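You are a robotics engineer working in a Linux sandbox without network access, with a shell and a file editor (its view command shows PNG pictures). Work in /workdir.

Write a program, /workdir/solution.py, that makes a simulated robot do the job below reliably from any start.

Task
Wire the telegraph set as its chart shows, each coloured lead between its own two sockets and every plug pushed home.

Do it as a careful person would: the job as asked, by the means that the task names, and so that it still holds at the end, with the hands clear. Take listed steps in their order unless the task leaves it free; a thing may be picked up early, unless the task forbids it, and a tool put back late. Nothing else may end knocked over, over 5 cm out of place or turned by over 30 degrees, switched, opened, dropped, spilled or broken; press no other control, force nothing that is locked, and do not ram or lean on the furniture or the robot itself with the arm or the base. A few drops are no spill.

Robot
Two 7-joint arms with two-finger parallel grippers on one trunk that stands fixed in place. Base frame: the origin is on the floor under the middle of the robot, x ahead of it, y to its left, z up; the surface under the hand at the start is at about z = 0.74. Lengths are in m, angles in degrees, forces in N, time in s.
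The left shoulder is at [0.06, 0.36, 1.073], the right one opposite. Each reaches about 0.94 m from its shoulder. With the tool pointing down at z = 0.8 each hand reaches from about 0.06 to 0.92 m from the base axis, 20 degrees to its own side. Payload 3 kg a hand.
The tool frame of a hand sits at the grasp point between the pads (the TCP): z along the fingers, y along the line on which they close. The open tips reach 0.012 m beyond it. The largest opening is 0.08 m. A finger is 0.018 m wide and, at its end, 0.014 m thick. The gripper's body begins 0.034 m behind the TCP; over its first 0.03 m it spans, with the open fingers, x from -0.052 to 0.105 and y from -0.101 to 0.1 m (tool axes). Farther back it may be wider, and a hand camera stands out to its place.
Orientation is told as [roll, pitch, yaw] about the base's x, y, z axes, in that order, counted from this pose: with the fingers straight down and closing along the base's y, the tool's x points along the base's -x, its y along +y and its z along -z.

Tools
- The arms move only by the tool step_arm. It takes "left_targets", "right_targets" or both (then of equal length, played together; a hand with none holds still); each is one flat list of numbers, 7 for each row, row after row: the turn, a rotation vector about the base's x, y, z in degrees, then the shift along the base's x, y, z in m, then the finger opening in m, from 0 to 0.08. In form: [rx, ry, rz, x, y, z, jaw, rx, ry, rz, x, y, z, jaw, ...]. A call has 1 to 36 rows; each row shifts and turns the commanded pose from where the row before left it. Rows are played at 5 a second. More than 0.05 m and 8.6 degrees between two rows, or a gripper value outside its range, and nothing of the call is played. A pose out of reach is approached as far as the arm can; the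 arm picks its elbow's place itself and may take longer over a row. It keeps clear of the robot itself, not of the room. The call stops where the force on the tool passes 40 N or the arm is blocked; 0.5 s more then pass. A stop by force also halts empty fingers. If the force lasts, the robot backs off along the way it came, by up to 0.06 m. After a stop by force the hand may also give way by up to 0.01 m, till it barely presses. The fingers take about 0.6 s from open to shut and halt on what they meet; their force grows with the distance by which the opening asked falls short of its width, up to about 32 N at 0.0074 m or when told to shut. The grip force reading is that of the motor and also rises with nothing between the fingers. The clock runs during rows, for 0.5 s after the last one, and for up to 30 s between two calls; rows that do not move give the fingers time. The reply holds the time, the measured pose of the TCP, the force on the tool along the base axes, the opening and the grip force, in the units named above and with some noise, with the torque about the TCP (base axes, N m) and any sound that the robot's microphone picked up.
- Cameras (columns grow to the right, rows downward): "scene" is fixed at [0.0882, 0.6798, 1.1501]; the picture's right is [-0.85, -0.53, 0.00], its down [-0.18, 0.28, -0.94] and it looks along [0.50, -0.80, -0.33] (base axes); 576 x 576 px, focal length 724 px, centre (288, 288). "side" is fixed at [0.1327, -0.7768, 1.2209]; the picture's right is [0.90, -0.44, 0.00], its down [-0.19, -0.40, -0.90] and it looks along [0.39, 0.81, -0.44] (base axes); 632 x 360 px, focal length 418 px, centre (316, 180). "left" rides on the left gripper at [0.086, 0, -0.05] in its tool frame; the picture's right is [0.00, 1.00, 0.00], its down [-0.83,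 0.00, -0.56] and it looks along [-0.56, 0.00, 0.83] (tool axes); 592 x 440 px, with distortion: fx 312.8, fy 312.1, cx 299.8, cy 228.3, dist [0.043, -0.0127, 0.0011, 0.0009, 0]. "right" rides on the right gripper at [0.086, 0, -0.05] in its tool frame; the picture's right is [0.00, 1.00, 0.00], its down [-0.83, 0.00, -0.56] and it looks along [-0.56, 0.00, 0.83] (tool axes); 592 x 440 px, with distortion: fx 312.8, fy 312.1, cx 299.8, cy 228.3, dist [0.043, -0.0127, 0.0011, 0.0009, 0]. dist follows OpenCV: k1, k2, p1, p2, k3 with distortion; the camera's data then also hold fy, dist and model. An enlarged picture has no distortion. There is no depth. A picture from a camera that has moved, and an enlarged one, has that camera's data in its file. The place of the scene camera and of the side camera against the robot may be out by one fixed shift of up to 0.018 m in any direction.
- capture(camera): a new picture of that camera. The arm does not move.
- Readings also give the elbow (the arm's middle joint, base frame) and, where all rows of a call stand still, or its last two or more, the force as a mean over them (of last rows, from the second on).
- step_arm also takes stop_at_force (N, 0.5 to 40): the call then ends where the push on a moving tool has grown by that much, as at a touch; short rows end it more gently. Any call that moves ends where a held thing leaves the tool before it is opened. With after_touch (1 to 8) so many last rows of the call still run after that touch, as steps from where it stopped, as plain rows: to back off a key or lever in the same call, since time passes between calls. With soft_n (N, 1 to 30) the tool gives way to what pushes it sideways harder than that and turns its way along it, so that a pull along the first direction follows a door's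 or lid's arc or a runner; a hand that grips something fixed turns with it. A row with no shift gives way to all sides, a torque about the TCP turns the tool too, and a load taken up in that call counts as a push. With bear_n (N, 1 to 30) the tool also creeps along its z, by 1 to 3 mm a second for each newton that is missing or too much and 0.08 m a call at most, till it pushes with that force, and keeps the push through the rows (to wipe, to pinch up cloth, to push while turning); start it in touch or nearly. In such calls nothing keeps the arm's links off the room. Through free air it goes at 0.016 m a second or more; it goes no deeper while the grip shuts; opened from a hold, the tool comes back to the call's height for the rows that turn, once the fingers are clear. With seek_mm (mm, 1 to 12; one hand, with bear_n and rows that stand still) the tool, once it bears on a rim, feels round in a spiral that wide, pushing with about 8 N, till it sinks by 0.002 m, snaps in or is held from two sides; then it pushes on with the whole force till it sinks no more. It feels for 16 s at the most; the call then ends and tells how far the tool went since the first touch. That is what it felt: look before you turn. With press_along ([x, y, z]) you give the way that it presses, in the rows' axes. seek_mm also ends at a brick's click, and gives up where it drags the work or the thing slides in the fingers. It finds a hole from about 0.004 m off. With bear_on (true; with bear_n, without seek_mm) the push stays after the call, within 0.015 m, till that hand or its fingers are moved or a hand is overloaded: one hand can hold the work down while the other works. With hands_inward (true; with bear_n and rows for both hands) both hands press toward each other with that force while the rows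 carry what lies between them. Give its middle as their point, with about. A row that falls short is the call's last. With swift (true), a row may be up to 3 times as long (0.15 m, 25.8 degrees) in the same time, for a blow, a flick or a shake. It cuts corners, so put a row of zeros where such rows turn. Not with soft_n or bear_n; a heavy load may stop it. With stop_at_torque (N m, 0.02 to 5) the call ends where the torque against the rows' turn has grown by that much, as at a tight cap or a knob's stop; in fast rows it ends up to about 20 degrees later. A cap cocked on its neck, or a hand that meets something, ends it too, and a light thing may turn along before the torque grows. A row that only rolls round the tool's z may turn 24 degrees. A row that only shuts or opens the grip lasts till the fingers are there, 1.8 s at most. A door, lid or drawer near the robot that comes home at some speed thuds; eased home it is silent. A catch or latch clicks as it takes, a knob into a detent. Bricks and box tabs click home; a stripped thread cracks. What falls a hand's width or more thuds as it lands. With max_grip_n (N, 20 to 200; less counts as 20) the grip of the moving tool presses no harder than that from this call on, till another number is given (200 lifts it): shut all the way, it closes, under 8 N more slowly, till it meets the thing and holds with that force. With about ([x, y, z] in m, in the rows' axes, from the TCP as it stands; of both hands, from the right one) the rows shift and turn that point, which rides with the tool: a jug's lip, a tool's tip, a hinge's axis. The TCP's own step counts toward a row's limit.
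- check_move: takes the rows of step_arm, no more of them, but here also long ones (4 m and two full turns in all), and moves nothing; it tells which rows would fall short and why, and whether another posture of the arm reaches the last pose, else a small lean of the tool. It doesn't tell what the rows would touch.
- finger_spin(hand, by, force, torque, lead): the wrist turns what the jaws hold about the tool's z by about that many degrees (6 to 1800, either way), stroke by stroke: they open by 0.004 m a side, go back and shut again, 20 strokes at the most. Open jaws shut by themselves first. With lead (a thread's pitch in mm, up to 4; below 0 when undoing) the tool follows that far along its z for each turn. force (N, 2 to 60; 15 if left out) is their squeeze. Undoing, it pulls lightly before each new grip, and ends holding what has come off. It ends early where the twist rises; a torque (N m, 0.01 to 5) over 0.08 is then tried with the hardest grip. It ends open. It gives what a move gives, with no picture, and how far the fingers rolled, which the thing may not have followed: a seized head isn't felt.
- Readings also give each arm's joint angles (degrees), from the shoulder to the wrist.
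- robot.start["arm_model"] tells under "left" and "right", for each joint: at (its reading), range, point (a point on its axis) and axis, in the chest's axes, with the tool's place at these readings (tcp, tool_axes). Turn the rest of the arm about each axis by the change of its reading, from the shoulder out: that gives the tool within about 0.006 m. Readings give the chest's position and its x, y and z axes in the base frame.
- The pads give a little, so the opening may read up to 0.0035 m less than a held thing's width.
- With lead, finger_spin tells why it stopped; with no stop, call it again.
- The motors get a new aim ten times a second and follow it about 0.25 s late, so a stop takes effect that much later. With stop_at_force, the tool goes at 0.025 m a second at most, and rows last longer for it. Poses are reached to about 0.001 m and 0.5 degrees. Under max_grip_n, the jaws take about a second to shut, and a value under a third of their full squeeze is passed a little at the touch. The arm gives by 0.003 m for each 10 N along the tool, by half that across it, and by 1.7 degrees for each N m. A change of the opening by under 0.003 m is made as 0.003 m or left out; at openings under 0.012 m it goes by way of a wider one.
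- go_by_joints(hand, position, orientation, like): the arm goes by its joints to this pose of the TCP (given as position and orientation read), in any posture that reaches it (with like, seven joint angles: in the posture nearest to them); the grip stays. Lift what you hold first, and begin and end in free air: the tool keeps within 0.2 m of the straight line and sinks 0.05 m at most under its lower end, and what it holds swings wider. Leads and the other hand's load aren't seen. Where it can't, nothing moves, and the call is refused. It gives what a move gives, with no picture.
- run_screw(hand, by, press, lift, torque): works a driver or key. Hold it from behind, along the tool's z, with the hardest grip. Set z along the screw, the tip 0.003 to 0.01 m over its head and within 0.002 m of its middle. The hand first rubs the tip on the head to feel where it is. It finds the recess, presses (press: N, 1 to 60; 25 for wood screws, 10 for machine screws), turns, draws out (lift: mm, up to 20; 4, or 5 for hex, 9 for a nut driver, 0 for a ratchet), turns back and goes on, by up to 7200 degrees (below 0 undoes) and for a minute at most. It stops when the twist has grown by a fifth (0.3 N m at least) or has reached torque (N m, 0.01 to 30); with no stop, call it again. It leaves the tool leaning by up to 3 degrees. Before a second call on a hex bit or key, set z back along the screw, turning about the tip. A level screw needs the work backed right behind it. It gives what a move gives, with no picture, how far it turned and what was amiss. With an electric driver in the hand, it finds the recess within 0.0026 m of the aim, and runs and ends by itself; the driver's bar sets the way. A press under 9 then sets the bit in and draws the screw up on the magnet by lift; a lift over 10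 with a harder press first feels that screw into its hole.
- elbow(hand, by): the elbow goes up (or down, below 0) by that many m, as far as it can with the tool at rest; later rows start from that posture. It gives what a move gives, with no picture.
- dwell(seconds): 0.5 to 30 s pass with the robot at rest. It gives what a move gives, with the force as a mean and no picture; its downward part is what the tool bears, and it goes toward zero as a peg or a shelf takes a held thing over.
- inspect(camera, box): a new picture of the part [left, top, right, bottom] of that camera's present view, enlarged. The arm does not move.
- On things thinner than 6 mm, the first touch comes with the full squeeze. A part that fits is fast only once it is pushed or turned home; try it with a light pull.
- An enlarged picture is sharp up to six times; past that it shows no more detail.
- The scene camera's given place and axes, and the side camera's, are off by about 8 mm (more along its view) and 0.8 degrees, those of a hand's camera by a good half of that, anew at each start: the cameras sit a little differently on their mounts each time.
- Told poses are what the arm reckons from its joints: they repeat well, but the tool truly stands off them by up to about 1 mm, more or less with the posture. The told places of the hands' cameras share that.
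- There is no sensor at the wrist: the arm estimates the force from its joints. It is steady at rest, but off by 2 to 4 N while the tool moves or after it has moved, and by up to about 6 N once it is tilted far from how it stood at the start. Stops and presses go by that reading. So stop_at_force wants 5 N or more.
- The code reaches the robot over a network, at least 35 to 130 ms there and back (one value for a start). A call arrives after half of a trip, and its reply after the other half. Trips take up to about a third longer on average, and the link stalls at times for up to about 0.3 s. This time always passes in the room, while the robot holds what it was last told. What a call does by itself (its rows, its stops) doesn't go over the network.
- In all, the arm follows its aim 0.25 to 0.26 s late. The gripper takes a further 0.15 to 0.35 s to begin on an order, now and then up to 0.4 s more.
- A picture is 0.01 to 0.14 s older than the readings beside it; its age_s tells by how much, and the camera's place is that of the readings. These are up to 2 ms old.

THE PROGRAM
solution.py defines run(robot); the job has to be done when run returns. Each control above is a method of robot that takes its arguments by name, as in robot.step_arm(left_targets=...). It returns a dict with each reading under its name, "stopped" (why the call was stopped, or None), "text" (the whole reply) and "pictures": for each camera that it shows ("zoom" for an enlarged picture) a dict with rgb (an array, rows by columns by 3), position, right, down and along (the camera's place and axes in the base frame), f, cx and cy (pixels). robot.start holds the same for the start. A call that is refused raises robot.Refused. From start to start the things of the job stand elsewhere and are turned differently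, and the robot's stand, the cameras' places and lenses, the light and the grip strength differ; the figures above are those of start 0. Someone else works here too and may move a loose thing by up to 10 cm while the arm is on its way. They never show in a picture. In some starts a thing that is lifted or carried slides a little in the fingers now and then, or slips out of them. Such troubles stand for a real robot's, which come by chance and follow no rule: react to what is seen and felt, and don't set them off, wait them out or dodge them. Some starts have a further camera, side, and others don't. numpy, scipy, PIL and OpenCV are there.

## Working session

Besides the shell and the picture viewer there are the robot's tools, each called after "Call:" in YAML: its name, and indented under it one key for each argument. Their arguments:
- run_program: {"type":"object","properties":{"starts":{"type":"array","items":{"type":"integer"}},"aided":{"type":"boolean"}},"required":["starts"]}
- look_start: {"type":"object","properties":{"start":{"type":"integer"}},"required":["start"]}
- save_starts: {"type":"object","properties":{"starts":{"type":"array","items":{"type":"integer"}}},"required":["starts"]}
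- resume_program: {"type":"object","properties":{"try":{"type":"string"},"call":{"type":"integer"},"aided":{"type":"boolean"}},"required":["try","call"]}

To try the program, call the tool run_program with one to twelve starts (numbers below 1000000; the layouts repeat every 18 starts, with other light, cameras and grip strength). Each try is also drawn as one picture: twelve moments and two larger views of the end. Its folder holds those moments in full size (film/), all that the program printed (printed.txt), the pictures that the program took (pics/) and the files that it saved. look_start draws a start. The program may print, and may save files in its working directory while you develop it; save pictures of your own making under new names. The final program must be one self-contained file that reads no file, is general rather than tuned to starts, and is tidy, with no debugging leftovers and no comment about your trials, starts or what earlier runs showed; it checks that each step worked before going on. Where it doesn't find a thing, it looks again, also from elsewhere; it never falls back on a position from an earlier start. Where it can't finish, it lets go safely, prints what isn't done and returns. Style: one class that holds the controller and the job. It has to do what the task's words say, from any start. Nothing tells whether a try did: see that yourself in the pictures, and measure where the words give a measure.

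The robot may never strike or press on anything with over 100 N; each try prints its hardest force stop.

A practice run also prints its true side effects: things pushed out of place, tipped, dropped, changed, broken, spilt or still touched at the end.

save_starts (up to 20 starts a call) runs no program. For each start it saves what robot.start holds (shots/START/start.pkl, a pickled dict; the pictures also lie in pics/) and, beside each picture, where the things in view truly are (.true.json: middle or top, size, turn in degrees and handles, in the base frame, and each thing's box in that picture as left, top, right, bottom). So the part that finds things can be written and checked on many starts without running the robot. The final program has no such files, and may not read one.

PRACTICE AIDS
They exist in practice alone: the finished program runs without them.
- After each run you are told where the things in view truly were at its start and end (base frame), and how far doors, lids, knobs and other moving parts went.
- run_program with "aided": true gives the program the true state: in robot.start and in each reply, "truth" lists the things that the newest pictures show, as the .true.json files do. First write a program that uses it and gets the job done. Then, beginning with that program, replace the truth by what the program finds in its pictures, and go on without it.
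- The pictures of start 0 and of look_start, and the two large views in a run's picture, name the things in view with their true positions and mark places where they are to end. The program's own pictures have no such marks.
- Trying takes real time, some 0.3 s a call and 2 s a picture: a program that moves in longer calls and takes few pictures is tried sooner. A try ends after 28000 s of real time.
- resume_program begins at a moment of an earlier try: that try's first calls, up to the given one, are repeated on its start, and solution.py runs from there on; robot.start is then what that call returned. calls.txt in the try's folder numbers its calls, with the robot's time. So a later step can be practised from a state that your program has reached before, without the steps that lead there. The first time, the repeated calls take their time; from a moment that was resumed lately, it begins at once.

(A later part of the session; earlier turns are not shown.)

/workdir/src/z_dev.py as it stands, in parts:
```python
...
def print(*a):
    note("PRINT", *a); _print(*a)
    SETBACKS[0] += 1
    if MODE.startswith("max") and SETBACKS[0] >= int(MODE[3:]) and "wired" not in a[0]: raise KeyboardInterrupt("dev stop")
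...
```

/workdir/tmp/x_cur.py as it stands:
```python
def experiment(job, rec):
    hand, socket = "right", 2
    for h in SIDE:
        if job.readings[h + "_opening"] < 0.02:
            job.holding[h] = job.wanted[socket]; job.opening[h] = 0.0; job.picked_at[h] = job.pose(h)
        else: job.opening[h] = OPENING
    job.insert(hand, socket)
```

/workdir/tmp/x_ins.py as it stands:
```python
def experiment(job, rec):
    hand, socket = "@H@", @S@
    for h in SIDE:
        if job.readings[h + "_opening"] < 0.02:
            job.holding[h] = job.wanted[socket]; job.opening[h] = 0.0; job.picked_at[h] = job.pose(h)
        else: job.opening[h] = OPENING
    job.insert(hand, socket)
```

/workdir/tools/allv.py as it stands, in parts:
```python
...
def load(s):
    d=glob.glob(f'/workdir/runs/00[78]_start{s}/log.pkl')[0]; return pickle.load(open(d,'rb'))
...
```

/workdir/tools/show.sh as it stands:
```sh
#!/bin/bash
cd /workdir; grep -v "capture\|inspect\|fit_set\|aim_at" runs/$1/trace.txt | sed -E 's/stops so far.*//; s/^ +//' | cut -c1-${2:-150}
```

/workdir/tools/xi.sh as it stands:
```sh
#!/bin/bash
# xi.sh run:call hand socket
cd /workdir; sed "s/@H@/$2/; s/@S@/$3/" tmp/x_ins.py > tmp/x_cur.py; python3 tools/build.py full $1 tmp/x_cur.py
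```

Call:
resume_program:
  try: "028_start27"
  call: 176
  aided: true

```text
start 27: the program ran to its end; ended at 314 s after 22 calls; force stops 0; side effects: none; picture: runs/031_start27/film.png
truly, at the start (base frame, m): red lead middle [0.527, 0.023, 0.743]; red plug middle [0.549, 0.26, 0.747], turned -5.0 degrees; red plug middle [0.504, -0.214, 0.747], turned 175.0 degrees; yellow lead middle [0.433, -0.085, 0.744]; yellow plug middle [0.499, 0.14, 0.747], turned -28.0 degrees; yellow plug middle [0.407, -0.322, 0.747], turned 171.0 degrees; blue lead middle [0.586, -0.026, 0.743]; blue plug middle [0.589, 0.212, 0.747], turned -1.0 degrees; blue plug middle [0.581, -0.264, 0.747], turned 179.0 degrees; green lead middle [0.462, 0.052, 0.743]; green plug middle [0.471, 0.288, 0.747], turned -8.0 degrees; green plug middle [0.443, -0.182, 0.747], turned 169.0 degrees; lens tube middle [0.655, 0.465, 0.8], turned -90.0 degrees; swivel mirror middle [0.544, 0.465, 0.784], turned -75.0 degrees; black eyepiece middle [0.6, 0.465, 0.77], turned -90.0 degrees; knurled nut middle [0.455, 0.42, 0.747], turned -90.0 degrees
truly, at the end (base frame, m): red lead middle [0.508, 0.041, 0.756]; red plug middle [0.626, 0.086, 0.774], turned -80.0 degrees; red plug middle [0.639, 0.014, 0.774], turned -79.0 degrees; yellow lead middle [0.433, -0.085, 0.743]; yellow plug middle [0.498, 0.141, 0.747], turned -27.0 degrees; yellow plug middle [0.405, -0.321, 0.747], turned 172.0 degrees; blue lead middle [0.563, -0.269, 0.757]; blue plug middle [0.693, -0.299, 0.774], turned -76.0 degrees; blue plug middle [0.671, -0.17, 0.774], turned -85.0 degrees; green lead middle [0.462, 0.052, 0.743]; green plug middle [0.472, 0.288, 0.747], turned -8.0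 degrees; green plug middle [0.444, -0.183, 0.747], turned 169.0 degrees; telegraph set middle [0.728, -0.065, 0.813], turned -80.0 degrees; brass column middle [0.45, 0.505, 0.757], turned -90.0 degrees; swivel mirror middle [0.544, 0.465, 0.784], turned -75.0 degrees; wiring chart middle [0.949, -0.015, 0.873], turned -90.0 degrees
steps:
```

```bash
cd /workdir && tools/show.sh 031_start27 130; tools/xi.sh 028_start30:106 left 3
```

```text
> insert (right, 2)
#2 t289.4  l [0.3601, 0.6007, 1.019] [0.2, -0.2, -0.2] F[1.0, 0.3, 1.8] o0.0257 r [0.5865, -0.0245, 0.8427] [-0.2, -12.2, 10.3] F[
< fit_held_plug ([ 0.0139 -0.0009 -0.0112], -12.16, 1.083) 0.6s
#5 t294.8 {'stop_at_force': 10} r [0.6153, 0.0123, 0.7836] [-0.1, -12.2, 10.2] F[-1.0, 0.0, -2.9] o0.0127 
#6 t295.5 {'stop_at_force': 10} r [0.6161, 0.0116, 0.7824] [-0.2, -12.1, 10.2] F[-0.5, 1.0, -2.4] o0.0127 
#7 t298.5 {'stop_at_force': 9} r [0.6248, 0.0129, 0.7827] [0.3, -12.1, 10.2] F[1.0, -0.4, -2.0] o0.0127 stopped in row 10 (right h
#8 t299.4  r [0.6248, 0.0128, 0.7828] [0.3, -12.0, 10.3] F[-3.8, -0.6, -1.2] o0.0127 
#9 t300.4  r [0.6254, 0.013, 0.783] [0.2, -12.0, 10.2] F[-5.5, -1.4, -0.2] o0.0127 
#10 t301.3  r [0.6264, 0.0131, 0.7828] [0.2, -12.0, 10.3] F[-6.9, 0.3, 0.6] o0.0127 
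#11 t302.3  r [0.6269, 0.0132, 0.7829] [0.2, -11.8, 10.3] F[-7.7, 0.1, -0.6] o0.0127 
#12 t303.2  r [0.6276, 0.0133, 0.7829] [0.2, -11.7, 10.3] F[-9.9, -1.0, -0.1] o0.0127 
#13 t304.2  r [0.6283, 0.0137, 0.7831] [0.1, -11.6, 10.2] F[-13.6, -3.4, 0.8] o0.0127 
#14 t305.1  r [0.6287, 0.0138, 0.7832] [0.1, -11.5, 10.3] F[-16.5, -3.0, 0.0] o0.0127 
#15 t306.1  r [0.629, 0.0138, 0.7831] [0.1, -11.5, 10.4] F[-18.9, -3.4, -0.2] o0.0127 
#16 t307.0  r [0.631, 0.0144, 0.7831] [-0.2, -11.6, 10.4] F[-17.6, -3.1, -0.8] o0.0127 
#17 t308.0  r [0.6314, 0.0145, 0.783] [-0.2, -11.7, 10.4] F[-19.2, -3.4, -0.5] o0.0127 
#18 t308.9  r [0.6324, 0.0147, 0.7831] [-0.3, -11.6, 10.6] F[-20.3, -2.1, -2.1] o0.0127  heard: snap
#19 t309.9  r [0.6333, 0.0149, 0.783] [-0.5, -11.7, 10.6] F[-20.1, -2.6, -2.3] o0.0127 
#20 t310.8  r [0.6334, 0.0148, 0.783] [-0.4, -11.7, 10.8] F[-3.9, 3.5, -5.9] o0.0127 
< push_home True 0.0s
#21 t312.6  r [0.6333, 0.0149, 0.783] [-0.5, -11.7, 10.8] F[-0.8, 1.0, -1.9] o0.0257 
#22 t314.1  r [0.6261, 0.0113, 0.9217] [0.9, -12.0, 10.1] F[0.5, 1.5, -1.7] o0.0257 
state [ 0.5889 -0.0141  0.7737 -0.452  -0.0123] {6}
```

Call:
resume_program:
  try: "028_start30"
  call: 106
  aided: true

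```text
start 30: the program ran to its end; ended at 209 s after 19 calls; force stops 1, the hardest at 40 N; side effects: none; picture: runs/032_start30/film.png
truly, at the start (base frame, m): red lead middle [0.537, -0.038, 0.743]; red plug middle [0.555, 0.199, 0.747], turned -4.0 degrees; red plug middle [0.518, -0.276, 0.747], turned 176.0 degrees; yellow lead middle [0.464, -0.139, 0.743]; yellow plug middle [0.515, 0.09, 0.747], turned -23.0 degrees; yellow plug middle [0.457, -0.376, 0.747], turned -179.0 degrees; blue lead middle [0.446, -0.003, 0.743]; blue plug middle [0.454, 0.235, 0.747], turned -1.0 degrees; blue plug middle [0.437, -0.241, 0.747], turned 178.0 degrees; green lead middle [0.361, -0.072, 0.743]; green plug middle [0.368, 0.166, 0.747], turned -2.0 degrees; green plug middle [0.352, -0.31, 0.747], turned 178.0 degrees; telegraph set middle [0.651, -0.015, 0.813], turned -91.0 degrees; lens tube middle [0.605, 0.465, 0.8], turned -90.0 degrees; black eyepiece middle [0.55, 0.465, 0.77], turned -90.0 degrees; wiring chart middle [0.872, -0.076, 0.873], turned -89.0 degrees
truly, at the end (base frame, m): red lead middle [0.537, -0.038, 0.743]; red plug middle [0.555, 0.199, 0.747], turned -4.0 degrees; red plug middle [0.518, -0.276, 0.747], turned 176.0 degrees; yellow lead middle [0.459, -0.082, 0.754]; yellow plug middle [0.576, -0.18, 0.774], turned -90.0 degrees; yellow plug middle [0.578, 0.022, 0.774], turned -90.0 degrees; blue lead middle [0.446, -0.003, 0.743]; blue plug middle [0.455, 0.235, 0.747], turned -1.0 degrees; blue plug middle [0.438, -0.241, 0.747], turned 178.0 degrees; green lead middle [0.361, -0.072, 0.743]; green plug middle [0.368, 0.166, 0.747], turned -2.0 degrees; green plug middle [0.352, -0.31, 0.747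], turned 178.0 degrees; telegraph set middle [0.651, -0.015, 0.813], turned -91.0 degrees; thumb nut middle [0.555, -0.614, 0.82], turned -90.0 degrees; clock bridge middle [0.555, -0.695, 0.817], turned -90.0 degrees; green wheel middle [0.555, -0.695, 0.786], turned -90.0 degrees
steps:
```

```bash
cd /workdir && tools/show.sh 032_start30 130
```

```text
> insert (left, 3)
#2 t183.2  l [0.5179, 0.0519, 0.8434] [-0.4, -12.1, -0.6] F[0.9, 0.2, 1.5] o0.0128 r [0.3587, -0.6, 1.0188] [-0.1, 0.0, -0.2] F[0.
< fit_held_plug ([ 0.0168  0.0005 -0.0103], -15.3, 1.114) 0.7s
#5 t188.9 {'stop_at_force': 10} l [0.5529, 0.0212, 0.7792] [0.3, -15.2, -0.4] F[-0.9, -0.2, -0.4] o0.0128  
#6 t189.7 {'stop_at_force': 10} l [0.5527, 0.0211, 0.7792] [0.3, -15.2, -0.4] F[-0.9, -0.1, -0.5] o0.0128  
#7 t192.2 {'stop_at_force': 9} l [0.557, 0.0212, 0.7797] [-0.4, -15.3, -0.2] F[2.1, 0.7, -1.3] o0.0128 stopped in row 10 (left han
#8 t195.8 {'bear_n': 8, 'seek_mm': 5} l [0.566, 0.0213, 0.781] [-0.3, -15.6, -0.3] F[0.2, 0.5, -1.9] o0.0128 stopped in row 2 (lef
#9 t196.8  l [0.566, 0.0213, 0.781] [-0.3, -15.6, -0.3] F[-3.4, 1.0, -0.7] o0.0128  
#10 t197.9  l [0.566, 0.0214, 0.7811] [-0.3, -15.5, -0.4] F[-7.0, 1.5, 0.1] o0.0128  
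#11 t198.9  l [0.5663, 0.0214, 0.7811] [-0.3, -15.5, -0.4] F[-9.8, 1.6, 0.7] o0.0128  
#12 t200.0  l [0.5668, 0.0213, 0.7812] [-0.3, -15.5, -0.5] F[-12.1, 1.7, 1.3] o0.0128  
#13 t201.0  l [0.5675, 0.0214, 0.7806] [-0.2, -15.5, -0.4] F[-14.2, 2.8, 2.1] o0.0128  
#14 t202.0  l [0.5687, 0.0212, 0.7809] [-0.2, -15.4, -0.6] F[-14.5, 0.9, 1.3] o0.0128  
#15 t203.0  l [0.5704, 0.0212, 0.7807] [-0.2, -15.4, -0.5] F[-13.8, 2.5, 1.7] o0.0128  heard: snap 
#16 t204.0  l [0.5705, 0.0213, 0.7807] [-0.2, -15.3, -0.6] F[-15.2, 1.6, 0.2] o0.0128  
#17 t205.1  l [0.5705, 0.0213, 0.7807] [-0.3, -15.4, -0.6] F[-5.3, -1.1, -2.4] o0.0128  
< push_home True 0.0s
#18 t206.9  l [0.5705, 0.0213, 0.7806] [-0.3, -15.4, -0.6] F[0.6, 0.9, 0.7] o0.0259  
#19 t208.7  l [0.5603, 0.0231, 0.9196] [0.2, -15.6, -0.2] F[2.1, -0.2, 0.5] o0.0259  
```

```bash
cd /workdir && cat > tools/setmove.py <<'E'
import pickle,glob,sys,numpy as np
for d in sorted(sum([glob.glob(f'runs/{a}') for a in sys.argv[1:]],[])):
    try: log=pickle.load(open(d+'/log.pkl','rb'))
    except Exception: continue
    last=None; out=[]
    for i,(n,k,r) in enumerate(log):
        for t in r.get('truth') or []:
            if t['name']=='telegraph set':
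                c=np.array([*t['centre'][:2],t['yaw']])
                if last is not None and (np.hypot(*(c-last)[:2])>0.0008 or abs(c[2]-last[2])>0.25): out.append(f"#{i}:{((c-last)*[1e3,1e3,1]).round(1)}")
                last=c
    print(d[5:],len(log),' '.join(out)[:300])
E
python3 tools/setmove.py '020*' '021*' '027*' '028*' '029*'
```

```text
020_start10 579 #56:[-94. -23.  24.] #57:[1. 0. 0.] #71:[ 48.  26. -16.] #177:[0. 1. 0.] #181:[1. 0. 0.] #183:[ 0.  0. -1.] #184:[1. 0. 0.] #185:[1. 0. 0.] #186:[1. 0. 0.] #187:[0. 1. 0.] #189:[ 0. -1.  0.] #204:[1. 1. 0.] #207:[-1. -1.  0.] #393:[1. 0. 0.] #394:[1. 0. 1.] #399:[-1.  0. -1.]
020_start3 546 #403:[1. 0. 0.] #406:[1. 0. 0.] #407:[ 0.  0. -1.] #408:[ 1. -1.  0.] #522:[0. 1. 0.]
020_start5 476 
020_start6 683 
021_start19 410 
021_start20 446 #412:[1. 0. 0.]
021_start25 613 #223:[1. 0. 0.] #226:[-1.  0.  0.] #237:[1. 0. 0.] #245:[-1.  0.  0.] #337:[1. 0. 0.] #347:[-1.  0.  0.] #355:[1. 0. 0.] #365:[-1.  0.  0.]
021_start46 704 #48:[-2.  1.  1.] #50:[-6.  4.  1.] #52:[-1.  0.  0.] #133:[-6.  1.  2.] #470:[-1.  0.  0.] #497:[-5.  1.  1.] #513:[-1.  2.  0.] #515:[-3.  1.  1.] #531:[-9. -2.  2.] #573:[-14.   3.   3.]
027_start18 427 
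027_start22 420 
027_start43 416 #43:[-1.  0.  0.] #44:[1. 0. 0.] #45:[5. 0. 0.] #46:[1. 0. 0.] #47:[-7.  0.  0.]
027_start64 404 #47:[7. 0. 0.] #49:[-7.  0.  0.]
028_start26 473 #71:[1. 0. 0.] #192:[ 0. -1.  0.] #287:[0. 1. 0.] #446:[ 0. -1.  0.]
028_start27 374 #193:[1. 0. 0.]
028_start29 441 
028_start30 419 #236:[1. 0. 0.]
028_start31 331 
028_start32 414 
028_start33 453 #335:[5. 0. 0.] #336:[1. 0. 1.] #337:[-5.  0.  0.]
028_start34 369 
029_start26 52 #14:[1. 0. 0.] #16:[1. 0. 0.] #18:[ 1.  0. -1.]
```

```bash
cd /workdir && python3 tools/build.py full
```

```text
(no output)
```

Call:
run_program:
  starts: [35,44,24,21,23,37,38,1008,2002,3004,4005,5011]
  aided: true

```text
start 35: the program ran to its end; ended at 702 s after 403 calls; force stops 0; side effects: none; picture: runs/033_start35/film.png
truly, at the start (base frame, m): red lead middle [0.533, 0.057, 0.743]; red plug middle [0.542, 0.294, 0.747], turned -2.0 degrees; red plug middle [0.526, -0.179, 0.747], turned 169.0 degrees; yellow lead middle [0.48, -0.222, 0.743]; yellow plug middle [0.455, 0.003, 0.747], turned -15.0 degrees; yellow plug middle [0.506, -0.453, 0.747], turned 168.0 degrees; blue lead middle [0.508, -0.149, 0.745]; blue plug middle [0.559, 0.08, 0.747], turned -2.0 degrees; blue plug middle [0.442, -0.377, 0.747], turned 168.0 degrees; green lead middle [0.42, -0.039, 0.743]; green plug middle [0.452, 0.197, 0.747], turned -8.0 degrees; green plug middle [0.385, -0.275, 0.747], turned 172.0 degrees; new wheel middle [0.53, -0.535, 0.772], turned -90.0 degrees; telegraph set middle [0.668, -0.069, 0.813], turned -93.0 degrees; wheel stand middle [0.57, -0.535, 0.756], turned -90.0 degrees; thumb nut middle [0.555, -0.664, 0.82], turned -90.0 degrees
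truly, at the end (base frame, m): red lead middle [0.48, 0.086, 0.752]; red plug middle [0.599, 0.029, 0.774], turned -93.0 degrees; red plug middle [0.603, 0.101, 0.774], turned -93.0 degrees; yellow lead middle [0.474, -0.127, 0.754]; yellow plug middle [0.596, -0.029, 0.774], turned -93.0 degrees; yellow plug middle [0.586, -0.231, 0.774], turned -93.0 degrees; blue lead middle [0.466, -0.211, 0.753]; blue plug middle [0.583, -0.289, 0.774], turned -93.0 degrees; blue plug middle [0.59, -0.159, 0.774], turned -93.0 degrees; green lead middle [0.488, 0.041, 0.757]; green plug middle [0.591, -0.101, 0.774], turned -93.0 degrees; green plug middle [0.605, 0.158, 0.774], turned -93.0 degrees; swivel mirror middle [0.494, 0.415, 0.784], turned -75.0 degrees; knurled nut middle [0.405, 0.37, 0.747], turned -90.0 degrees; black eyepiece middle [0.55, 0.415, 0.77], turned -90.0 degrees; lens tube middle [0.605, 0.415, 0.8], turned -90.0 degrees
all four leads are wired as the chart shows, and every plug is home
steps: relay wire wire relay wire relay wire

start 44: the program ran to its end; ended at 794 s after 458 calls; force stops 0; side effects: none; picture: runs/033_start44/film.png
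truly, at the start (base frame, m): red lead middle [0.607, -0.154, 0.743]; red plug middle [0.606, 0.083, 0.747], turned 0.0 degrees; red plug middle [0.608, -0.392, 0.747], turned -179.0 degrees; yellow lead middle [0.607, -0.018, 0.743]; yellow plug middle [0.569, 0.216, 0.747], turned 9.0 degrees; yellow plug middle [0.642, -0.253, 0.747], turned -174.0 degrees; blue lead middle [0.649, -0.122, 0.743]; blue plug middle [0.652, 0.116, 0.747], turned -1.0 degrees; blue plug middle [0.644, -0.36, 0.747], turned 178.0 degrees; green lead middle [0.512, -0.057, 0.743]; green plug middle [0.479, 0.179, 0.747], turned 8.0 degrees; green plug middle [0.542, -0.293, 0.747], turned -172.0 degrees; new wheel middle [0.63, -0.535, 0.772], turned -90.0 degrees; wheel stand middle [0.67, -0.535, 0.756], turned -90.0 degrees; thumb nut middle [0.655, -0.664, 0.82], turned -90.0 degrees; spring barrel middle [0.655, -0.707, 0.786], turned -90.0 degrees
truly, at the end (base frame, m): red lead middle [0.599, 0.064, 0.754]; red plug middle [0.715, 0.003, 0.774], turned -97.0 degrees; red plug middle [0.726, 0.075, 0.774], turned -98.0 degrees; yellow lead middle [0.578, -0.146, 0.753]; yellow plug middle [0.682, -0.254, 0.774], turned -97.0 degrees; yellow plug middle [0.708, -0.054, 0.774], turned -98.0 degrees; blue lead middle [0.561, -0.239, 0.754]; blue plug middle [0.674, -0.312, 0.774], turned -97.0 degrees; blue plug middle [0.692, -0.183, 0.774], turned -98.0 degrees; green lead middle [0.608, 0.023, 0.753]; green plug middle [0.733, 0.132, 0.774], turned -98.0 degrees; green plug middle [0.699, -0.125, 0.774], turned -98.0 degrees; brass column middle [0.5, 0.455, 0.757], turned -90.0 degrees; knurled nut middle [0.505, 0.37, 0.747], turned -90.0 degrees; swivel mirror middle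 [0.594, 0.415, 0.784], turned -75.0 degrees; black eyepiece middle [0.65, 0.415, 0.77], turned -90.0 degrees
all four leads are wired as the chart shows, and every plug is home
steps: wire relay wire relay wire relay rake relay rake relay rake relay wire

start 24: the program ran to its end; ended at 672 s after 418 calls; force stops 0; side effects: none; picture: runs/033_start24/film.png
truly, at the start (base frame, m): red lead middle [0.531, 0.044, 0.743]; red plug middle [0.53, 0.282, 0.747], turned 0.0 degrees; red plug middle [0.532, -0.194, 0.747], turned -180.0 degrees; yellow lead middle [0.378, 0.036, 0.743]; yellow plug middle [0.406, 0.263, 0.747], turned -26.0 degrees; yellow plug middle [0.369, -0.2, 0.747], turned 166.0 degrees; blue lead middle [0.462, 0.058, 0.743]; blue plug middle [0.45, 0.295, 0.747], turned 3.0 degrees; blue plug middle [0.471, -0.18, 0.747], turned -177.0 degrees; green lead middle [0.416, 0.13, 0.744]; green plug middle [0.448, 0.365, 0.747], turned -10.0 degrees; green plug middle [0.351, -0.095, 0.747], turned 156.0 degrees; swivel mirror middle [0.494, 0.565, 0.784], turned -75.0 degrees; knurled nut middle [0.405, 0.52, 0.747], turned -90.0 degrees; lens tube middle [0.605, 0.565, 0.8], turned -90.0 degrees; black eyepiece middle [0.55, 0.565, 0.77], turned -90.0 degrees
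truly, at the end (base frame, m): red lead middle [0.48, 0.203, 0.754]; red plug middle [0.596, 0.196, 0.774], turned -91.0 degrees; red plug middle [0.6, 0.268, 0.774], turned -95.0 degrees; yellow lead middle [0.469, 0.042, 0.755]; yellow plug middle [0.583, -0.064, 0.774], turned -93.0 degrees; yellow plug middle [0.593, 0.138, 0.774], turned -93.0 degrees; blue lead middle [0.46, -0.06, 0.754]; blue plug middle [0.587, 0.008, 0.774], turned -93.0 degrees; blue plug middle [0.581, -0.122, 0.774], turned -93.0 degrees; green lead middle [0.486, 0.207, 0.757]; green plug middle [0.603, 0.326, 0.774], turned -93.0 degrees; green plug middle [0.589, 0.066, 0.774], turned -93.0 degrees; thumb nut middle [0.555, -0.514, 0.82], turned -90.0 degrees; new wheel middle [0.53, -0.385, 0.772], turned -90.0 degrees; knurled nut middle [0.405, 0.52, 0.747], turned -90.0 degrees; swivel mirror middle [0.494, 0.565, 0.784], turned -75.0 degrees
setback: the grip on the green lead failed
all four leads are wired as the chart shows, and every plug is home
steps: relay wire wire wire wire relay wire

start 21: the program ran to its end; ended at 747 s after 452 calls; force stops 0; side effects: none; picture: runs/033_start21/film.png
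truly, at the start (base frame, m): red lead middle [0.503, 0.03, 0.743]; red plug middle [0.504, 0.268, 0.747], turned 0.0 degrees; red plug middle [0.502, -0.208, 0.747], turned 180.0 degrees; yellow lead middle [0.392, -0.12, 0.743]; yellow plug middle [0.409, 0.117, 0.747], turned -4.0 degrees; yellow plug middle [0.382, -0.358, 0.747], turned 177.0 degrees; blue lead middle [0.443, -0.024, 0.743]; blue plug middle [0.425, 0.213, 0.747], turned 2.0 degrees; blue plug middle [0.459, -0.262, 0.747], turned -175.0 degrees; green lead middle [0.423, 0.066, 0.744]; green plug middle [0.462, 0.3, 0.747], turned -8.0 degrees; green plug middle [0.351, -0.156, 0.747], turned 147.0 degrees; telegraph set middle [0.639, 0.004, 0.813], turned -96.0 degrees; wiring chart middle [0.843, -0.028, 0.873], turned -89.0 degrees; new wheel middle [0.53, -0.485, 0.772], turned -90.0 degrees; wheel stand middle [0.57, -0.485, 0.756], turned -90.0 degrees
truly, at the end (base frame, m): red lead middle [0.457, 0.14, 0.754]; red plug middle [0.575, 0.105, 0.774], turned -95.0 degrees; red plug middle [0.583, 0.177, 0.774], turned -98.0 degrees; yellow lead middle [0.442, -0.044, 0.754]; yellow plug middle [0.548, -0.154, 0.774], turned -96.0 degrees; yellow plug middle [0.569, 0.047, 0.774], turned -96.0 degrees; blue lead middle [0.426, -0.143, 0.754]; blue plug middle [0.556, -0.082, 0.774], turned -96.0 degrees; blue plug middle [0.542, -0.211, 0.774], turned -96.0 degrees; green lead middle [0.468, 0.121, 0.755]; green plug middle [0.562, -0.024, 0.774], turned -96.0 degrees; green plug middle [0.589, 0.234, 0.774], turned -96.0 degrees; swivel mirror middle [0.494, 0.465, 0.784], turned -75.0 degrees; knurled nut middle [0.405, 0.42, 0.747], turned -90.0 degrees; brass column middle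 [0.4, 0.505, 0.757], turned -90.0 degrees; new wheel middle [0.53, -0.485, 0.772], turned -90.0 degrees
setback: the red plug does not lie as it seemed to
all four leads are wired as the chart shows, and every plug is home
steps: relay rake wire wire relay wire relay wire relay wire

start 23: the program ran to its end; ended at 757 s after 441 calls; force stops 0; side effects: none; picture: runs/033_start23/film.png
truly, at the start (base frame, m): red lead middle [0.569, -0.012, 0.743]; red plug middle [0.568, 0.226, 0.747], turned 0.0 degrees; red plug middle [0.569, -0.25, 0.747], turned -180.0 degrees; yellow lead middle [0.475, -0.094, 0.743]; yellow plug middle [0.483, 0.141, 0.747], turned -8.0 degrees; yellow plug middle [0.469, -0.331, 0.747], turned 178.0 degrees; blue lead middle [0.469, -0.016, 0.744]; blue plug middle [0.515, 0.217, 0.747], turned -10.0 degrees; blue plug middle [0.441, -0.25, 0.747], turned 175.0 degrees; green lead middle [0.527, 0.128, 0.743]; green plug middle [0.552, 0.365, 0.747], turned -6.0 degrees; green plug middle [0.5, -0.108, 0.747], turned 174.0 degrees; new wheel middle [0.58, -0.435, 0.772], turned -90.0 degrees; telegraph set middle [0.729, 0.02, 0.813], turned -94.0 degrees; wheel stand middle [0.62, -0.435, 0.756], turned -90.0 degrees; knurled nut middle [0.455, 0.47, 0.747], turned -90.0 degrees
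truly, at the end (base frame, m): red lead middle [0.547, 0.128, 0.756]; red plug middle [0.661, 0.119, 0.774], turned 88.0 degrees; red plug middle [0.668, 0.191, 0.774], turned -91.0 degrees; yellow lead middle [0.532, -0.04, 0.76]; yellow plug middle [0.644, -0.14, 0.774], turned -94.0 degrees; yellow plug middle [0.658, 0.061, 0.774], turned -93.0 degrees; blue lead middle [0.523, -0.139, 0.76]; blue plug middle [0.639, -0.198, 0.774], turned 81.0 degrees; blue plug middle [0.649, -0.068, 0.774], turned 86.0 degrees; green lead middle [0.553, 0.134, 0.758]; green plug middle [0.672, 0.249, 0.774], turned -94.0 degrees; green plug middle [0.653, -0.011, 0.774], turned -94.0 degrees; knurled nut middle [0.455, 0.47, 0.747], turned -90.0 degrees; swivel mirror middle [0.544, 0.515, 0.784], turned -75.0 degrees; new wheel middle [0.58, -0.435, 0.772], turned -90.0 degrees; brass column middle [0.45, 0.555, 0.757], turned -90.0 degrees
setback: the left hand does not reach NEEDLE 2
all four leads are wired as the chart shows, and every plug is home
steps: relay wire wire relay wire put_plug_down wire relay wire

start 37: the program ran to its end; ended at 626 s after 389 calls; force stops 0; side effects: none; picture: runs/033_start37/film.png
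truly, at the start (base frame, m): red lead middle [0.509, 0.091, 0.743]; red plug middle [0.515, 0.329, 0.747], turned 0.0 degrees; red plug middle [0.499, -0.147, 0.747], turned 178.0 degrees; yellow lead middle [0.556, 0.099, 0.743]; yellow plug middle [0.565, 0.337, 0.747], turned -2.0 degrees; yellow plug middle [0.55, -0.139, 0.747], turned 178.0 degrees; blue lead middle [0.451, -0.082, 0.744]; blue plug middle [0.43, 0.152, 0.75], turned 13.0 degrees; blue plug middle [0.428, -0.318, 0.747], turned 168.0 degrees; green lead middle [0.409, 0.017, 0.743]; green plug middle [0.456, 0.25, 0.747], turned -12.0 degrees; green plug middle [0.359, -0.216, 0.747], turned 168.0 degrees; swivel mirror middle [0.494, 0.465, 0.784], turned -75.0 degrees; lens tube middle [0.605, 0.465, 0.8], turned -90.0 degrees; black eyepiece middle [0.55, 0.465, 0.77], turned -90.0 degrees; knurled nut middle [0.405, 0.42, 0.747], turned -90.0 degrees
truly, at the end (base frame, m): red lead middle [0.508, 0.119, 0.755]; red plug middle [0.629, 0.063, 0.774], turned -94.0 degrees; red plug middle [0.633, 0.135, 0.774], turned -94.0 degrees; yellow lead middle [0.501, -0.087, 0.752]; yellow plug middle [0.612, -0.196, 0.774], turned -94.0 degrees; yellow plug middle [0.625, 0.005, 0.774], turned -94.0 degrees; blue lead middle [0.489, -0.193, 0.755]; blue plug middle [0.616, -0.124, 0.774], turned -94.0 degrees; blue plug middle [0.608, -0.254, 0.774], turned -93.0 degrees; green lead middle [0.519, 0.077, 0.755]; green plug middle [0.636, 0.193, 0.774], turned -94.0 degrees; green plug middle [0.619, -0.067, 0.774], turned -94.0 degrees; knurled nut middle [0.405, 0.42, 0.747], turned -90.0 degrees; new wheel middle [0.53, -0.485, 0.772], turned -90.0 degrees; brass column middle [0.4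, 0.505, 0.757], turned -90.0 degrees; lens tube middle [0.605, 0.465, 0.8], turned -90.0 degrees
all four leads are wired as the chart shows, and every plug is home
steps: relay wire wire wire relay wire

start 38: the program ran to its end; ended at 707 s after 407 calls; force stops 0; side effects: none; picture: runs/033_start38/film.png
truly, at the start (base frame, m): red lead middle [0.6, 0.045, 0.743]; red plug middle [0.612, 0.282, 0.747], turned -3.0 degrees; red plug middle [0.588, -0.193, 0.747], turned 177.0 degrees; yellow lead middle [0.575, -0.167, 0.743]; yellow plug middle [0.66, 0.052, 0.747], turned -32.0 degrees; yellow plug middle [0.536, -0.401, 0.747], turned 173.0 degrees; blue lead middle [0.521, -0.095, 0.743]; blue plug middle [0.514, 0.143, 0.747], turned 1.0 degrees; blue plug middle [0.526, -0.333, 0.747], turned -179.0 degrees; green lead middle [0.469, 0.02, 0.743]; green plug middle [0.495, 0.256, 0.747], turned -7.0 degrees; green plug middle [0.441, -0.217, 0.747], turned 173.0 degrees; telegraph set middle [0.735, -0.022, 0.813], turned -97.0 degrees; new wheel middle [0.58, -0.535, 0.772], turned -90.0 degrees; lens tube middle [0.655, 0.415, 0.8], turned -90.0 degrees; swivel mirror middle [0.544, 0.415, 0.784], turned -75.0 degrees
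truly, at the end (base frame, m): red lead middle [0.558, 0.138, 0.752]; red plug middle [0.674, 0.08, 0.774], turned -97.0 degrees; red plug middle [0.684, 0.152, 0.774], turned -98.0 degrees; yellow lead middle [0.537, -0.062, 0.753]; yellow plug middle [0.641, -0.178, 0.774], turned -97.0 degrees; yellow plug middle [0.667, 0.023, 0.774], turned -97.0 degrees; blue lead middle [0.519, -0.157, 0.755]; blue plug middle [0.651, -0.106, 0.774], turned -98.0 degrees; blue plug middle [0.634, -0.235, 0.774], turned -97.0 degrees; green lead middle [0.567, 0.1, 0.756]; green plug middle [0.658, -0.049, 0.774], turned -98.0 degrees; green plug middle [0.691, 0.209, 0.774], turned -97.0 degrees; swivel mirror middle [0.544, 0.415, 0.784], turned -75.0 degrees; knurled nut middle [0.455, 0.37, 0.747], turned -90.0 degrees; black eyepiece middle [0.6, 0.415, 0.77], turned -90.0 degrees; optics block middle [0.6, 0.415, 0.757], turned -90.0 degrees
all four leads are wired as the chart shows, and every plug is home
steps: relay wire wire relay wire relay wire

start 1008: the program ran to its end; ended at 604 s after 390 calls; force stops 1, the hardest at 40 N; side effects: none; picture: runs/033_start1008/film.png
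truly, at the start (base frame, m): red lead middle [0.432, -0.025, 0.743]; red plug middle [0.473, 0.209, 0.747], turned -9.0 degrees; red plug middle [0.392, -0.259, 0.747], turned 170.0 degrees; yellow lead middle [0.352, -0.131, 0.743]; yellow plug middle [0.338, 0.106, 0.747], turned 4.0 degrees; yellow plug middle [0.37, -0.369, 0.747], turned -176.0 degrees; blue lead middle [0.469, -0.145, 0.743]; blue plug middle [0.434, 0.085, 0.75], turned 22.0 degrees; blue plug middle [0.465, -0.382, 0.747], turned -179.0 degrees; green lead middle [0.419, 0.045, 0.743]; green plug middle [0.458, 0.278, 0.747], turned -3.0 degrees; green plug middle [0.334, -0.174, 0.747], turned 147.0 degrees; new wheel middle [0.48, -0.535, 0.772], turned -90.0 degrees; wheel stand middle [0.52, -0.535, 0.756], turned -90.0 degrees; telegraph set middle [0.616, -0.11, 0.813], turned -83.0 degrees; lens tube middle [0.555, 0.415, 0.8], turned -90.0 degrees
truly, at the end (base frame, m): red lead middle [0.403, 0.007, 0.754]; red plug middle [0.532, -0.026, 0.774], turned -83.0 degrees; red plug middle [0.523, 0.046, 0.774], turned -83.0 degrees; yellow lead middle [0.435, -0.202, 0.755]; yellow plug middle [0.538, -0.083, 0.774], turned -83.0 degrees; yellow plug middle [0.563, -0.284, 0.774], turned -83.0 degrees; blue lead middle [0.441, -0.299, 0.753]; blue plug middle [0.57, -0.342, 0.774], turned -83.0 degrees; blue plug middle [0.554, -0.212, 0.774], turned -84.0 degrees; green lead middle [0.422, -0.035, 0.753]; green plug middle [0.515, 0.103, 0.774], turned -83.0 degrees; green plug middle [0.547, -0.155, 0.774], turned -83.0 degrees; swivel mirror middle [0.444, 0.415, 0.784], turned -75.0 degrees; black eyepiece middle [0.5, 0.415, 0.77], turned -90.0 degrees; lens tube middle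 [0.555, 0.415, 0.8], turned -90.0 degrees; optics block middle [0.5, 0.415, 0.757], turned -90.0 degrees
all four leads are wired as the chart shows, and every plug is home
steps: relay wire wire wire relay wire

start 2002: the program ran to its end; ended at 630 s after 374 calls; force stops 0; side effects: none; picture: runs/033_start2002/film.png
truly, at the start (base frame, m): red lead middle [0.585, 0.032, 0.743]; red plug middle [0.571, 0.269, 0.747], turned 5.0 degrees; red plug middle [0.625, -0.202, 0.747], turned -162.0 degrees; yellow lead middle [0.597, -0.209, 0.743]; yellow plug middle [0.636, 0.025, 0.747], turned -11.0 degrees; yellow plug middle [0.569, -0.446, 0.747], turned 174.0 degrees; blue lead middle [0.548, -0.119, 0.744]; blue plug middle [0.505, 0.114, 0.747], turned 8.0 degrees; blue plug middle [0.631, -0.337, 0.747], turned -140.0 degrees; green lead middle [0.422, -0.042, 0.743]; green plug middle [0.424, 0.196, 0.747], turned -1.0 degrees; green plug middle [0.417, -0.28, 0.747], turned 179.0 degrees; lens tube middle [0.655, 0.415, 0.8], turned -90.0 degrees; swivel mirror middle [0.544, 0.415, 0.784], turned -75.0 degrees; black eyepiece middle [0.6, 0.415, 0.77], turned -90.0 degrees; new wheel middle [0.58, -0.535, 0.772], turned -90.0 degrees
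truly, at the end (base frame, m): red lead middle [0.564, 0.056, 0.753]; red plug middle [0.688, 0.018, 0.774], turned -88.0 degrees; red plug middle [0.686, 0.09, 0.774], turned -89.0 degrees; yellow lead middle [0.573, -0.148, 0.755]; yellow plug middle [0.694, -0.242, 0.774], turned -89.0 degrees; yellow plug middle [0.689, -0.04, 0.774], turned -89.0 degrees; blue lead middle [0.57, -0.239, 0.755]; blue plug middle [0.691, -0.17, 0.774], turned -89.0 degrees; blue plug middle [0.696, -0.3, 0.774], turned -88.0 degrees; green lead middle [0.578, 0.021, 0.755]; green plug middle [0.684, 0.148, 0.774], turned -89.0 degrees; green plug middle [0.691, -0.112, 0.774], turned -89.0 degrees; swivel mirror middle [0.544, 0.415, 0.784], turned -75.0 degrees; brass column middle [0.45, 0.455, 0.757], turned -90.0 degrees; knurled nut middle [0.455, 0.37, 0.747], turned -90.0 degrees; black eyepiece middle [0.6, 0.415, 0.77], turned -90.0 degrees
all four leads are wired as the chart shows, and every plug is home
steps: relay wire wire wire relay wire

start 3004: the program ran to its end; ended at 624 s after 386 calls; force stops 0; side effects: none; picture: runs/033_start3004/film.png
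truly, at the start (base frame, m): red lead middle [0.605, 0.075, 0.743]; red plug middle [0.586, 0.312, 0.747], turned 5.0 degrees; red plug middle [0.625, -0.162, 0.747], turned -175.0 degrees; yellow lead middle [0.506, -0.098, 0.743]; yellow plug middle [0.477, 0.139, 0.747], turned 12.0 degrees; yellow plug middle [0.527, -0.335, 0.747], turned -175.0 degrees; blue lead middle [0.538, -0.008, 0.743]; blue plug middle [0.546, 0.23, 0.747], turned -4.0 degrees; blue plug middle [0.565, -0.241, 0.747], turned -161.0 degrees; green lead middle [0.486, 0.17, 0.743]; green plug middle [0.5, 0.407, 0.747], turned -4.0 degrees; green plug middle [0.471, -0.068, 0.747], turned 176.0 degrees; new wheel middle [0.63, -0.435, 0.772], turned -90.0 degrees; swivel mirror middle [0.594, 0.515, 0.784], turned -75.0 degrees; knurled nut middle [0.505, 0.47, 0.747], turned -90.0 degrees; wheel stand middle [0.67, -0.435, 0.756], turned -90.0 degrees
truly, at the end (base frame, m): red lead middle [0.55, 0.182, 0.752]; red plug middle [0.673, 0.151, 0.774], turned -91.0 degrees; red plug middle [0.674, 0.223, 0.774], turned -91.0 degrees; yellow lead middle [0.554, -0.016, 0.753]; yellow plug middle [0.672, 0.093, 0.774], turned -91.0 degrees; yellow plug middle [0.668, -0.109, 0.774], turned -91.0 degrees; blue lead middle [0.547, -0.108, 0.754]; blue plug middle [0.667, -0.167, 0.774], turned -91.0 degrees; blue plug middle [0.67, -0.037, 0.774], turned -91.0 degrees; green lead middle [0.562, 0.156, 0.757]; green plug middle [0.675, 0.281, 0.774], turned -91.0 degrees; green plug middle [0.671, 0.021, 0.774], turned -91.0 degrees; knurled nut middle [0.505, 0.47, 0.747], turned -90.0 degrees; swivel mirror middle [0.594, 0.515, 0.784], turned -75.0 degrees; brass column middle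 [0.5, 0.555, 0.757], turned -90.0 degrees; new wheel middle [0.63, -0.435, 0.772], turned -90.0 degrees
all four leads are wired as the chart shows, and every plug is home
steps: relay wire wire wire relay wire

start 4005: the program ran to its end; ended at 600 s after 374 calls; force stops 0; side effects: none; picture: runs/033_start4005/film.png
truly, at the start (base frame, m): red lead middle [0.527, 0.023, 0.743]; red plug middle [0.549, 0.26, 0.747], turned -5.0 degrees; red plug middle [0.504, -0.214, 0.747], turned 175.0 degrees; yellow lead middle [0.433, -0.085, 0.744]; yellow plug middle [0.499, 0.14, 0.747], turned -28.0 degrees; yellow plug middle [0.407, -0.322, 0.747], turned 171.0 degrees; blue lead middle [0.586, -0.026, 0.743]; blue plug middle [0.589, 0.212, 0.747], turned -1.0 degrees; blue plug middle [0.581, -0.264, 0.747], turned 179.0 degrees; green lead middle [0.462, 0.052, 0.743]; green plug middle [0.471, 0.288, 0.747], turned -8.0 degrees; green plug middle [0.443, -0.182, 0.747], turned 169.0 degrees; new wheel middle [0.58, -0.485, 0.772], turned -90.0 degrees; swivel mirror middle [0.544, 0.465, 0.784], turned -75.0 degrees; knurled nut middle [0.455, 0.42, 0.747], turned -90.0 degrees; wheel stand middle [0.62, -0.485, 0.756], turned -90.0 degrees
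truly, at the end (base frame, m): red lead middle [0.509, 0.034, 0.755]; red plug middle [0.638, 0.014, 0.774], turned -79.0 degrees; red plug middle [0.625, 0.085, 0.774], turned -80.0 degrees; yellow lead middle [0.551, -0.164, 0.755]; yellow plug middle [0.648, -0.042, 0.774], turned -80.0 degrees; yellow plug middle [0.683, -0.241, 0.774], turned -80.0 degrees; blue lead middle [0.565, -0.267, 0.753]; blue plug middle [0.694, -0.299, 0.774], turned -80.0 degrees; blue plug middle [0.671, -0.17, 0.774], turned -80.0 degrees; green lead middle [0.529, -0.001, 0.755]; green plug middle [0.615, 0.143, 0.774], turned -80.0 degrees; green plug middle [0.661, -0.113, 0.774], turned -80.0 degrees; knurled nut middle [0.455, 0.42, 0.747], turned -90.0 degrees; swivel mirror middle [0.544, 0.465, 0.784], turned -75.0 degrees; brass column middle [0.45, 0.505, 0.757], turned -90.0 degrees; new wheel middle [0.58, -0.485, 0.772], turned -90.0 degrees
all four leads are wired as the chart shows, and every plug is home
steps: relay wire wire wire relay wire

start 5011: the program ran to its end; ended at 702 s after 415 calls; force stops 0; side effects: none; picture: runs/033_start5011/film.png
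truly, at the start (base frame, m): red lead middle [0.593, -0.013, 0.743]; red plug middle [0.62, 0.223, 0.748], turned -6.0 degrees; red plug middle [0.565, -0.249, 0.747], turned 173.0 degrees; yellow lead middle [0.462, -0.055, 0.743]; yellow plug middle [0.455, 0.183, 0.747], turned 2.0 degrees; yellow plug middle [0.473, -0.292, 0.747], turned -178.0 degrees; blue lead middle [0.501, -0.17, 0.743]; blue plug middle [0.54, 0.065, 0.747], turned -10.0 degrees; blue plug middle [0.46, -0.404, 0.747], turned 170.0 degrees; green lead middle [0.402, -0.025, 0.743]; green plug middle [0.396, 0.213, 0.747], turned 1.0 degrees; green plug middle [0.406, -0.263, 0.747], turned -179.0 degrees; lens tube middle [0.655, 0.415, 0.8], turned -90.0 degrees; telegraph set middle [0.693, -0.089, 0.814], turned -85.0 degrees; swivel mirror middle [0.544, 0.415, 0.784], turned -75.0 degrees; black eyepiece middle [0.6, 0.415, 0.77], turned -90.0 degrees
truly, at the end (base frame, m): red lead middle [0.486, 0.018, 0.752]; red plug middle [0.61, -0.003, 0.774], turned -84.0 degrees; red plug middle [0.604, 0.069, 0.774], turned -85.0 degrees; yellow lead middle [0.511, -0.183, 0.754]; yellow plug middle [0.616, -0.06, 0.774], turned -85.0 degrees; yellow plug middle [0.635, -0.261, 0.774], turned -84.0 degrees; blue lead middle [0.513, -0.273, 0.754]; blue plug middle [0.64, -0.319, 0.774], turned -84.0 degrees; blue plug middle [0.628, -0.19, 0.774], turned -84.0 degrees; green lead middle [0.501, -0.015, 0.756]; green plug middle [0.598, 0.127, 0.774], turned -85.0 degrees; green plug middle [0.623, -0.132, 0.774], turned -85.0 degrees; swivel mirror middle [0.544, 0.415, 0.784], turned -75.0 degrees; brass column middle [0.45, 0.455, 0.757], turned -90.0 degrees; knurled nut middle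 [0.455, 0.37, 0.747], turned -90.0 degrees; black eyepiece middle [0.6, 0.415, 0.77], turned -90.0 degrees
all four leads are wired as the chart shows, and every plug is home
steps: pick tip_set relay wire wire wire relay wire
```

```bash
cd /workdir && cat > tools/verify.py <<'E'
# true plug places in the set's frame, from the last truth of an aided run
import pickle,glob,sys,numpy as np
W="green red red yellow green blue yellow blue".split()
Y=np.array([(1.5-k//2)*0.13+(0.5-k%2)*0.058 for k in range(8)])
for d in sorted(sum([glob.glob(f'runs/{a}') for a in sys.argv[1:]],[])):
    try: log=pickle.load(open(d+'/log.pkl','rb'))
    except Exception: continue
    snaps=sum('snap' in r.get('text','').split('heard:')[-1] and 'heard:' in r.get('text','') for n,k,r in log)
    other=set(l for n,k,r in log for l in r.get('text','').split('\n') if l.startswith('heard') and l!='heard: snap')
    S=None;P={}
    for n,k,r in log:
        for t in r.get('truth') or []:
            if t['name']=='telegraph set': S=t
    for n,k,r in log[-8:]:
        for t in r.get('truth') or []:
            if t['name'].endswith('plug'): P[(t['name'],round(t['centre'][1],2))]=np.array(t['centre'])
    if S is None: print(d[5:],'snaps',snaps,other); continue
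    pts=sorted(P.items(),key=lambda p:-p[1][1]); xy=np.array([p[1][:2] for p in pts]); m=xy.mean(0)
    u,s,v=np.linalg.svd(xy-m); res=(xy-m)@v[1]
    print(d[5:],'snaps',snaps,other or '',[p[0][0].split()[0] for p in pts]==W,'row resid mm',np.abs(res).max().round(4)*1e3,'to centre',abs((m-S['centre'][:2])@v[1]).round(4))
E
python3 tools/verify.py '033*'; for s in 24 21 23 1008; do echo == $s; tools/tr.sh 033_start$s | cut -c1-330 | grep -B4 -A3 "setback\|STOP.*passed\|STOP.*40" | head -24; done
```

```text
033_start1008 snaps 8  True row resid mm 0.6 to centre 0.0738
033_start2002 snaps 8  True row resid mm 1.2 to centre 0.0742
033_start21 snaps 8  True row resid mm 0.3 to centre 0.0739
033_start23 snaps 8  True row resid mm 1.3 to centre 0.0737
033_start24 snaps 8  True row resid mm 0.7 to centre 0.0736
033_start3004 snaps 8  True row resid mm 0.4 to centre 0.0738
033_start35 snaps 8  True row resid mm 1.3 to centre 0.074
033_start37 snaps 8  True row resid mm 0.9 to centre 0.0739
033_start38 snaps 8  True row resid mm 0.4 to centre 0.0731
033_start4005 snaps 8  True row resid mm 0.5 to centre 0.0738
033_start44 snaps 8  True row resid mm 0.9 to centre 0.074
033_start5011 snaps 8  True row resid mm 0.5 to centre 0.0731
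== 24
#167 > insert (right, 7)
#185 > insert (left, 5)
#215 < survey (<yellow cov[(2)] [[0.404 0.266] 62 m0.85 NOGRIP loop] [[0.369 -0.197] -105 r -0.04]>, <green [[0.44 0.364] 89 l -0.07] [[0.352 -0.093] -115 r 1.35]>)
#215 > wire (<green 
#233 PRINT setback: the grip on the green lead failed
#245 < survey (<yellow cov[(2)] [[0.404 0.264] 62 m0.85 NOGRIP loop] [[0.37 -0.199] -106 r -0.04]>, <green [[0.44 0.364] 89 l -0.07] [[0.354 -0.094] -115 r 2.35]>)
#245 > wire (<green 
#264 > insert (left, 0)
== 21
#81 > insert (right, 7)
#101 > insert (left, 5)
#131 < survey (<red [[0.469 0.268] 92 l 1.06] [[0.441 -0.201] -90 r 0.26]>, <yellow cov[(2)] [[0.407 0.114] 87 l 1.04] [[0.383 -0.356] -94 r -0.07]>, <green [[0.459 0.298] 77 l 0.24] [[0.352 -0.154] -122 NOGRIP]>)
#131 > wire (<red 
#145 PRINT setback: the red plug does not lie as it seemed to
#156 < survey (<red [[0.469 0.268] 92 l 1.04] [[0.441 -0.202] -92 NOGRIP loop]>, <yellow cov[(2)] [[0.407 0.114] 86 l 1.09] [[0.381 -0.358] -94 r -0.07]>, <green [[0.457 0.298] 83 l 0.24] [[0.349 -0.156] -124 m0.89 NOGRIP]>)
#156 > relay (<red 
#169 < course ([0.3906 0.215 1.2593], 90, 11.9) ([0.4391 -0.302 0.7793], -84, 11.9) cost [0.65, 0.72, 0.73] 483
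== 23
#262 > insert (right, 7)
   #269 STOP 451.0 {'': 9} r [0.6209, -0.1969, 0.7818] [0.2, -11.6, -4.3] F[-1.5, 0.4, 0.5] o0.0127 
   #270 SEEK went the first touch: [0.0059, -0.0005, 0.0018]
#280 > insert (left, 5)
#280 PRINT setback: the left hand does not reach NEEDLE 2
#282 > put_plug_down (left)
#283 < course ([0.4396 0.0324 0.7991], -180, 12) ([0.4396 0.0324 0.7991], -180, 12) cost [1.24, 1.39, 1.49] 720
#305 < survey (<yellow [[0.483 0.142] 91 NOGRIP loop] [[0.47 -0.329] -96 r -0.06]>, <blue [[0.473 0.011] -88 L450 l 1.01]>)
== 1008
```

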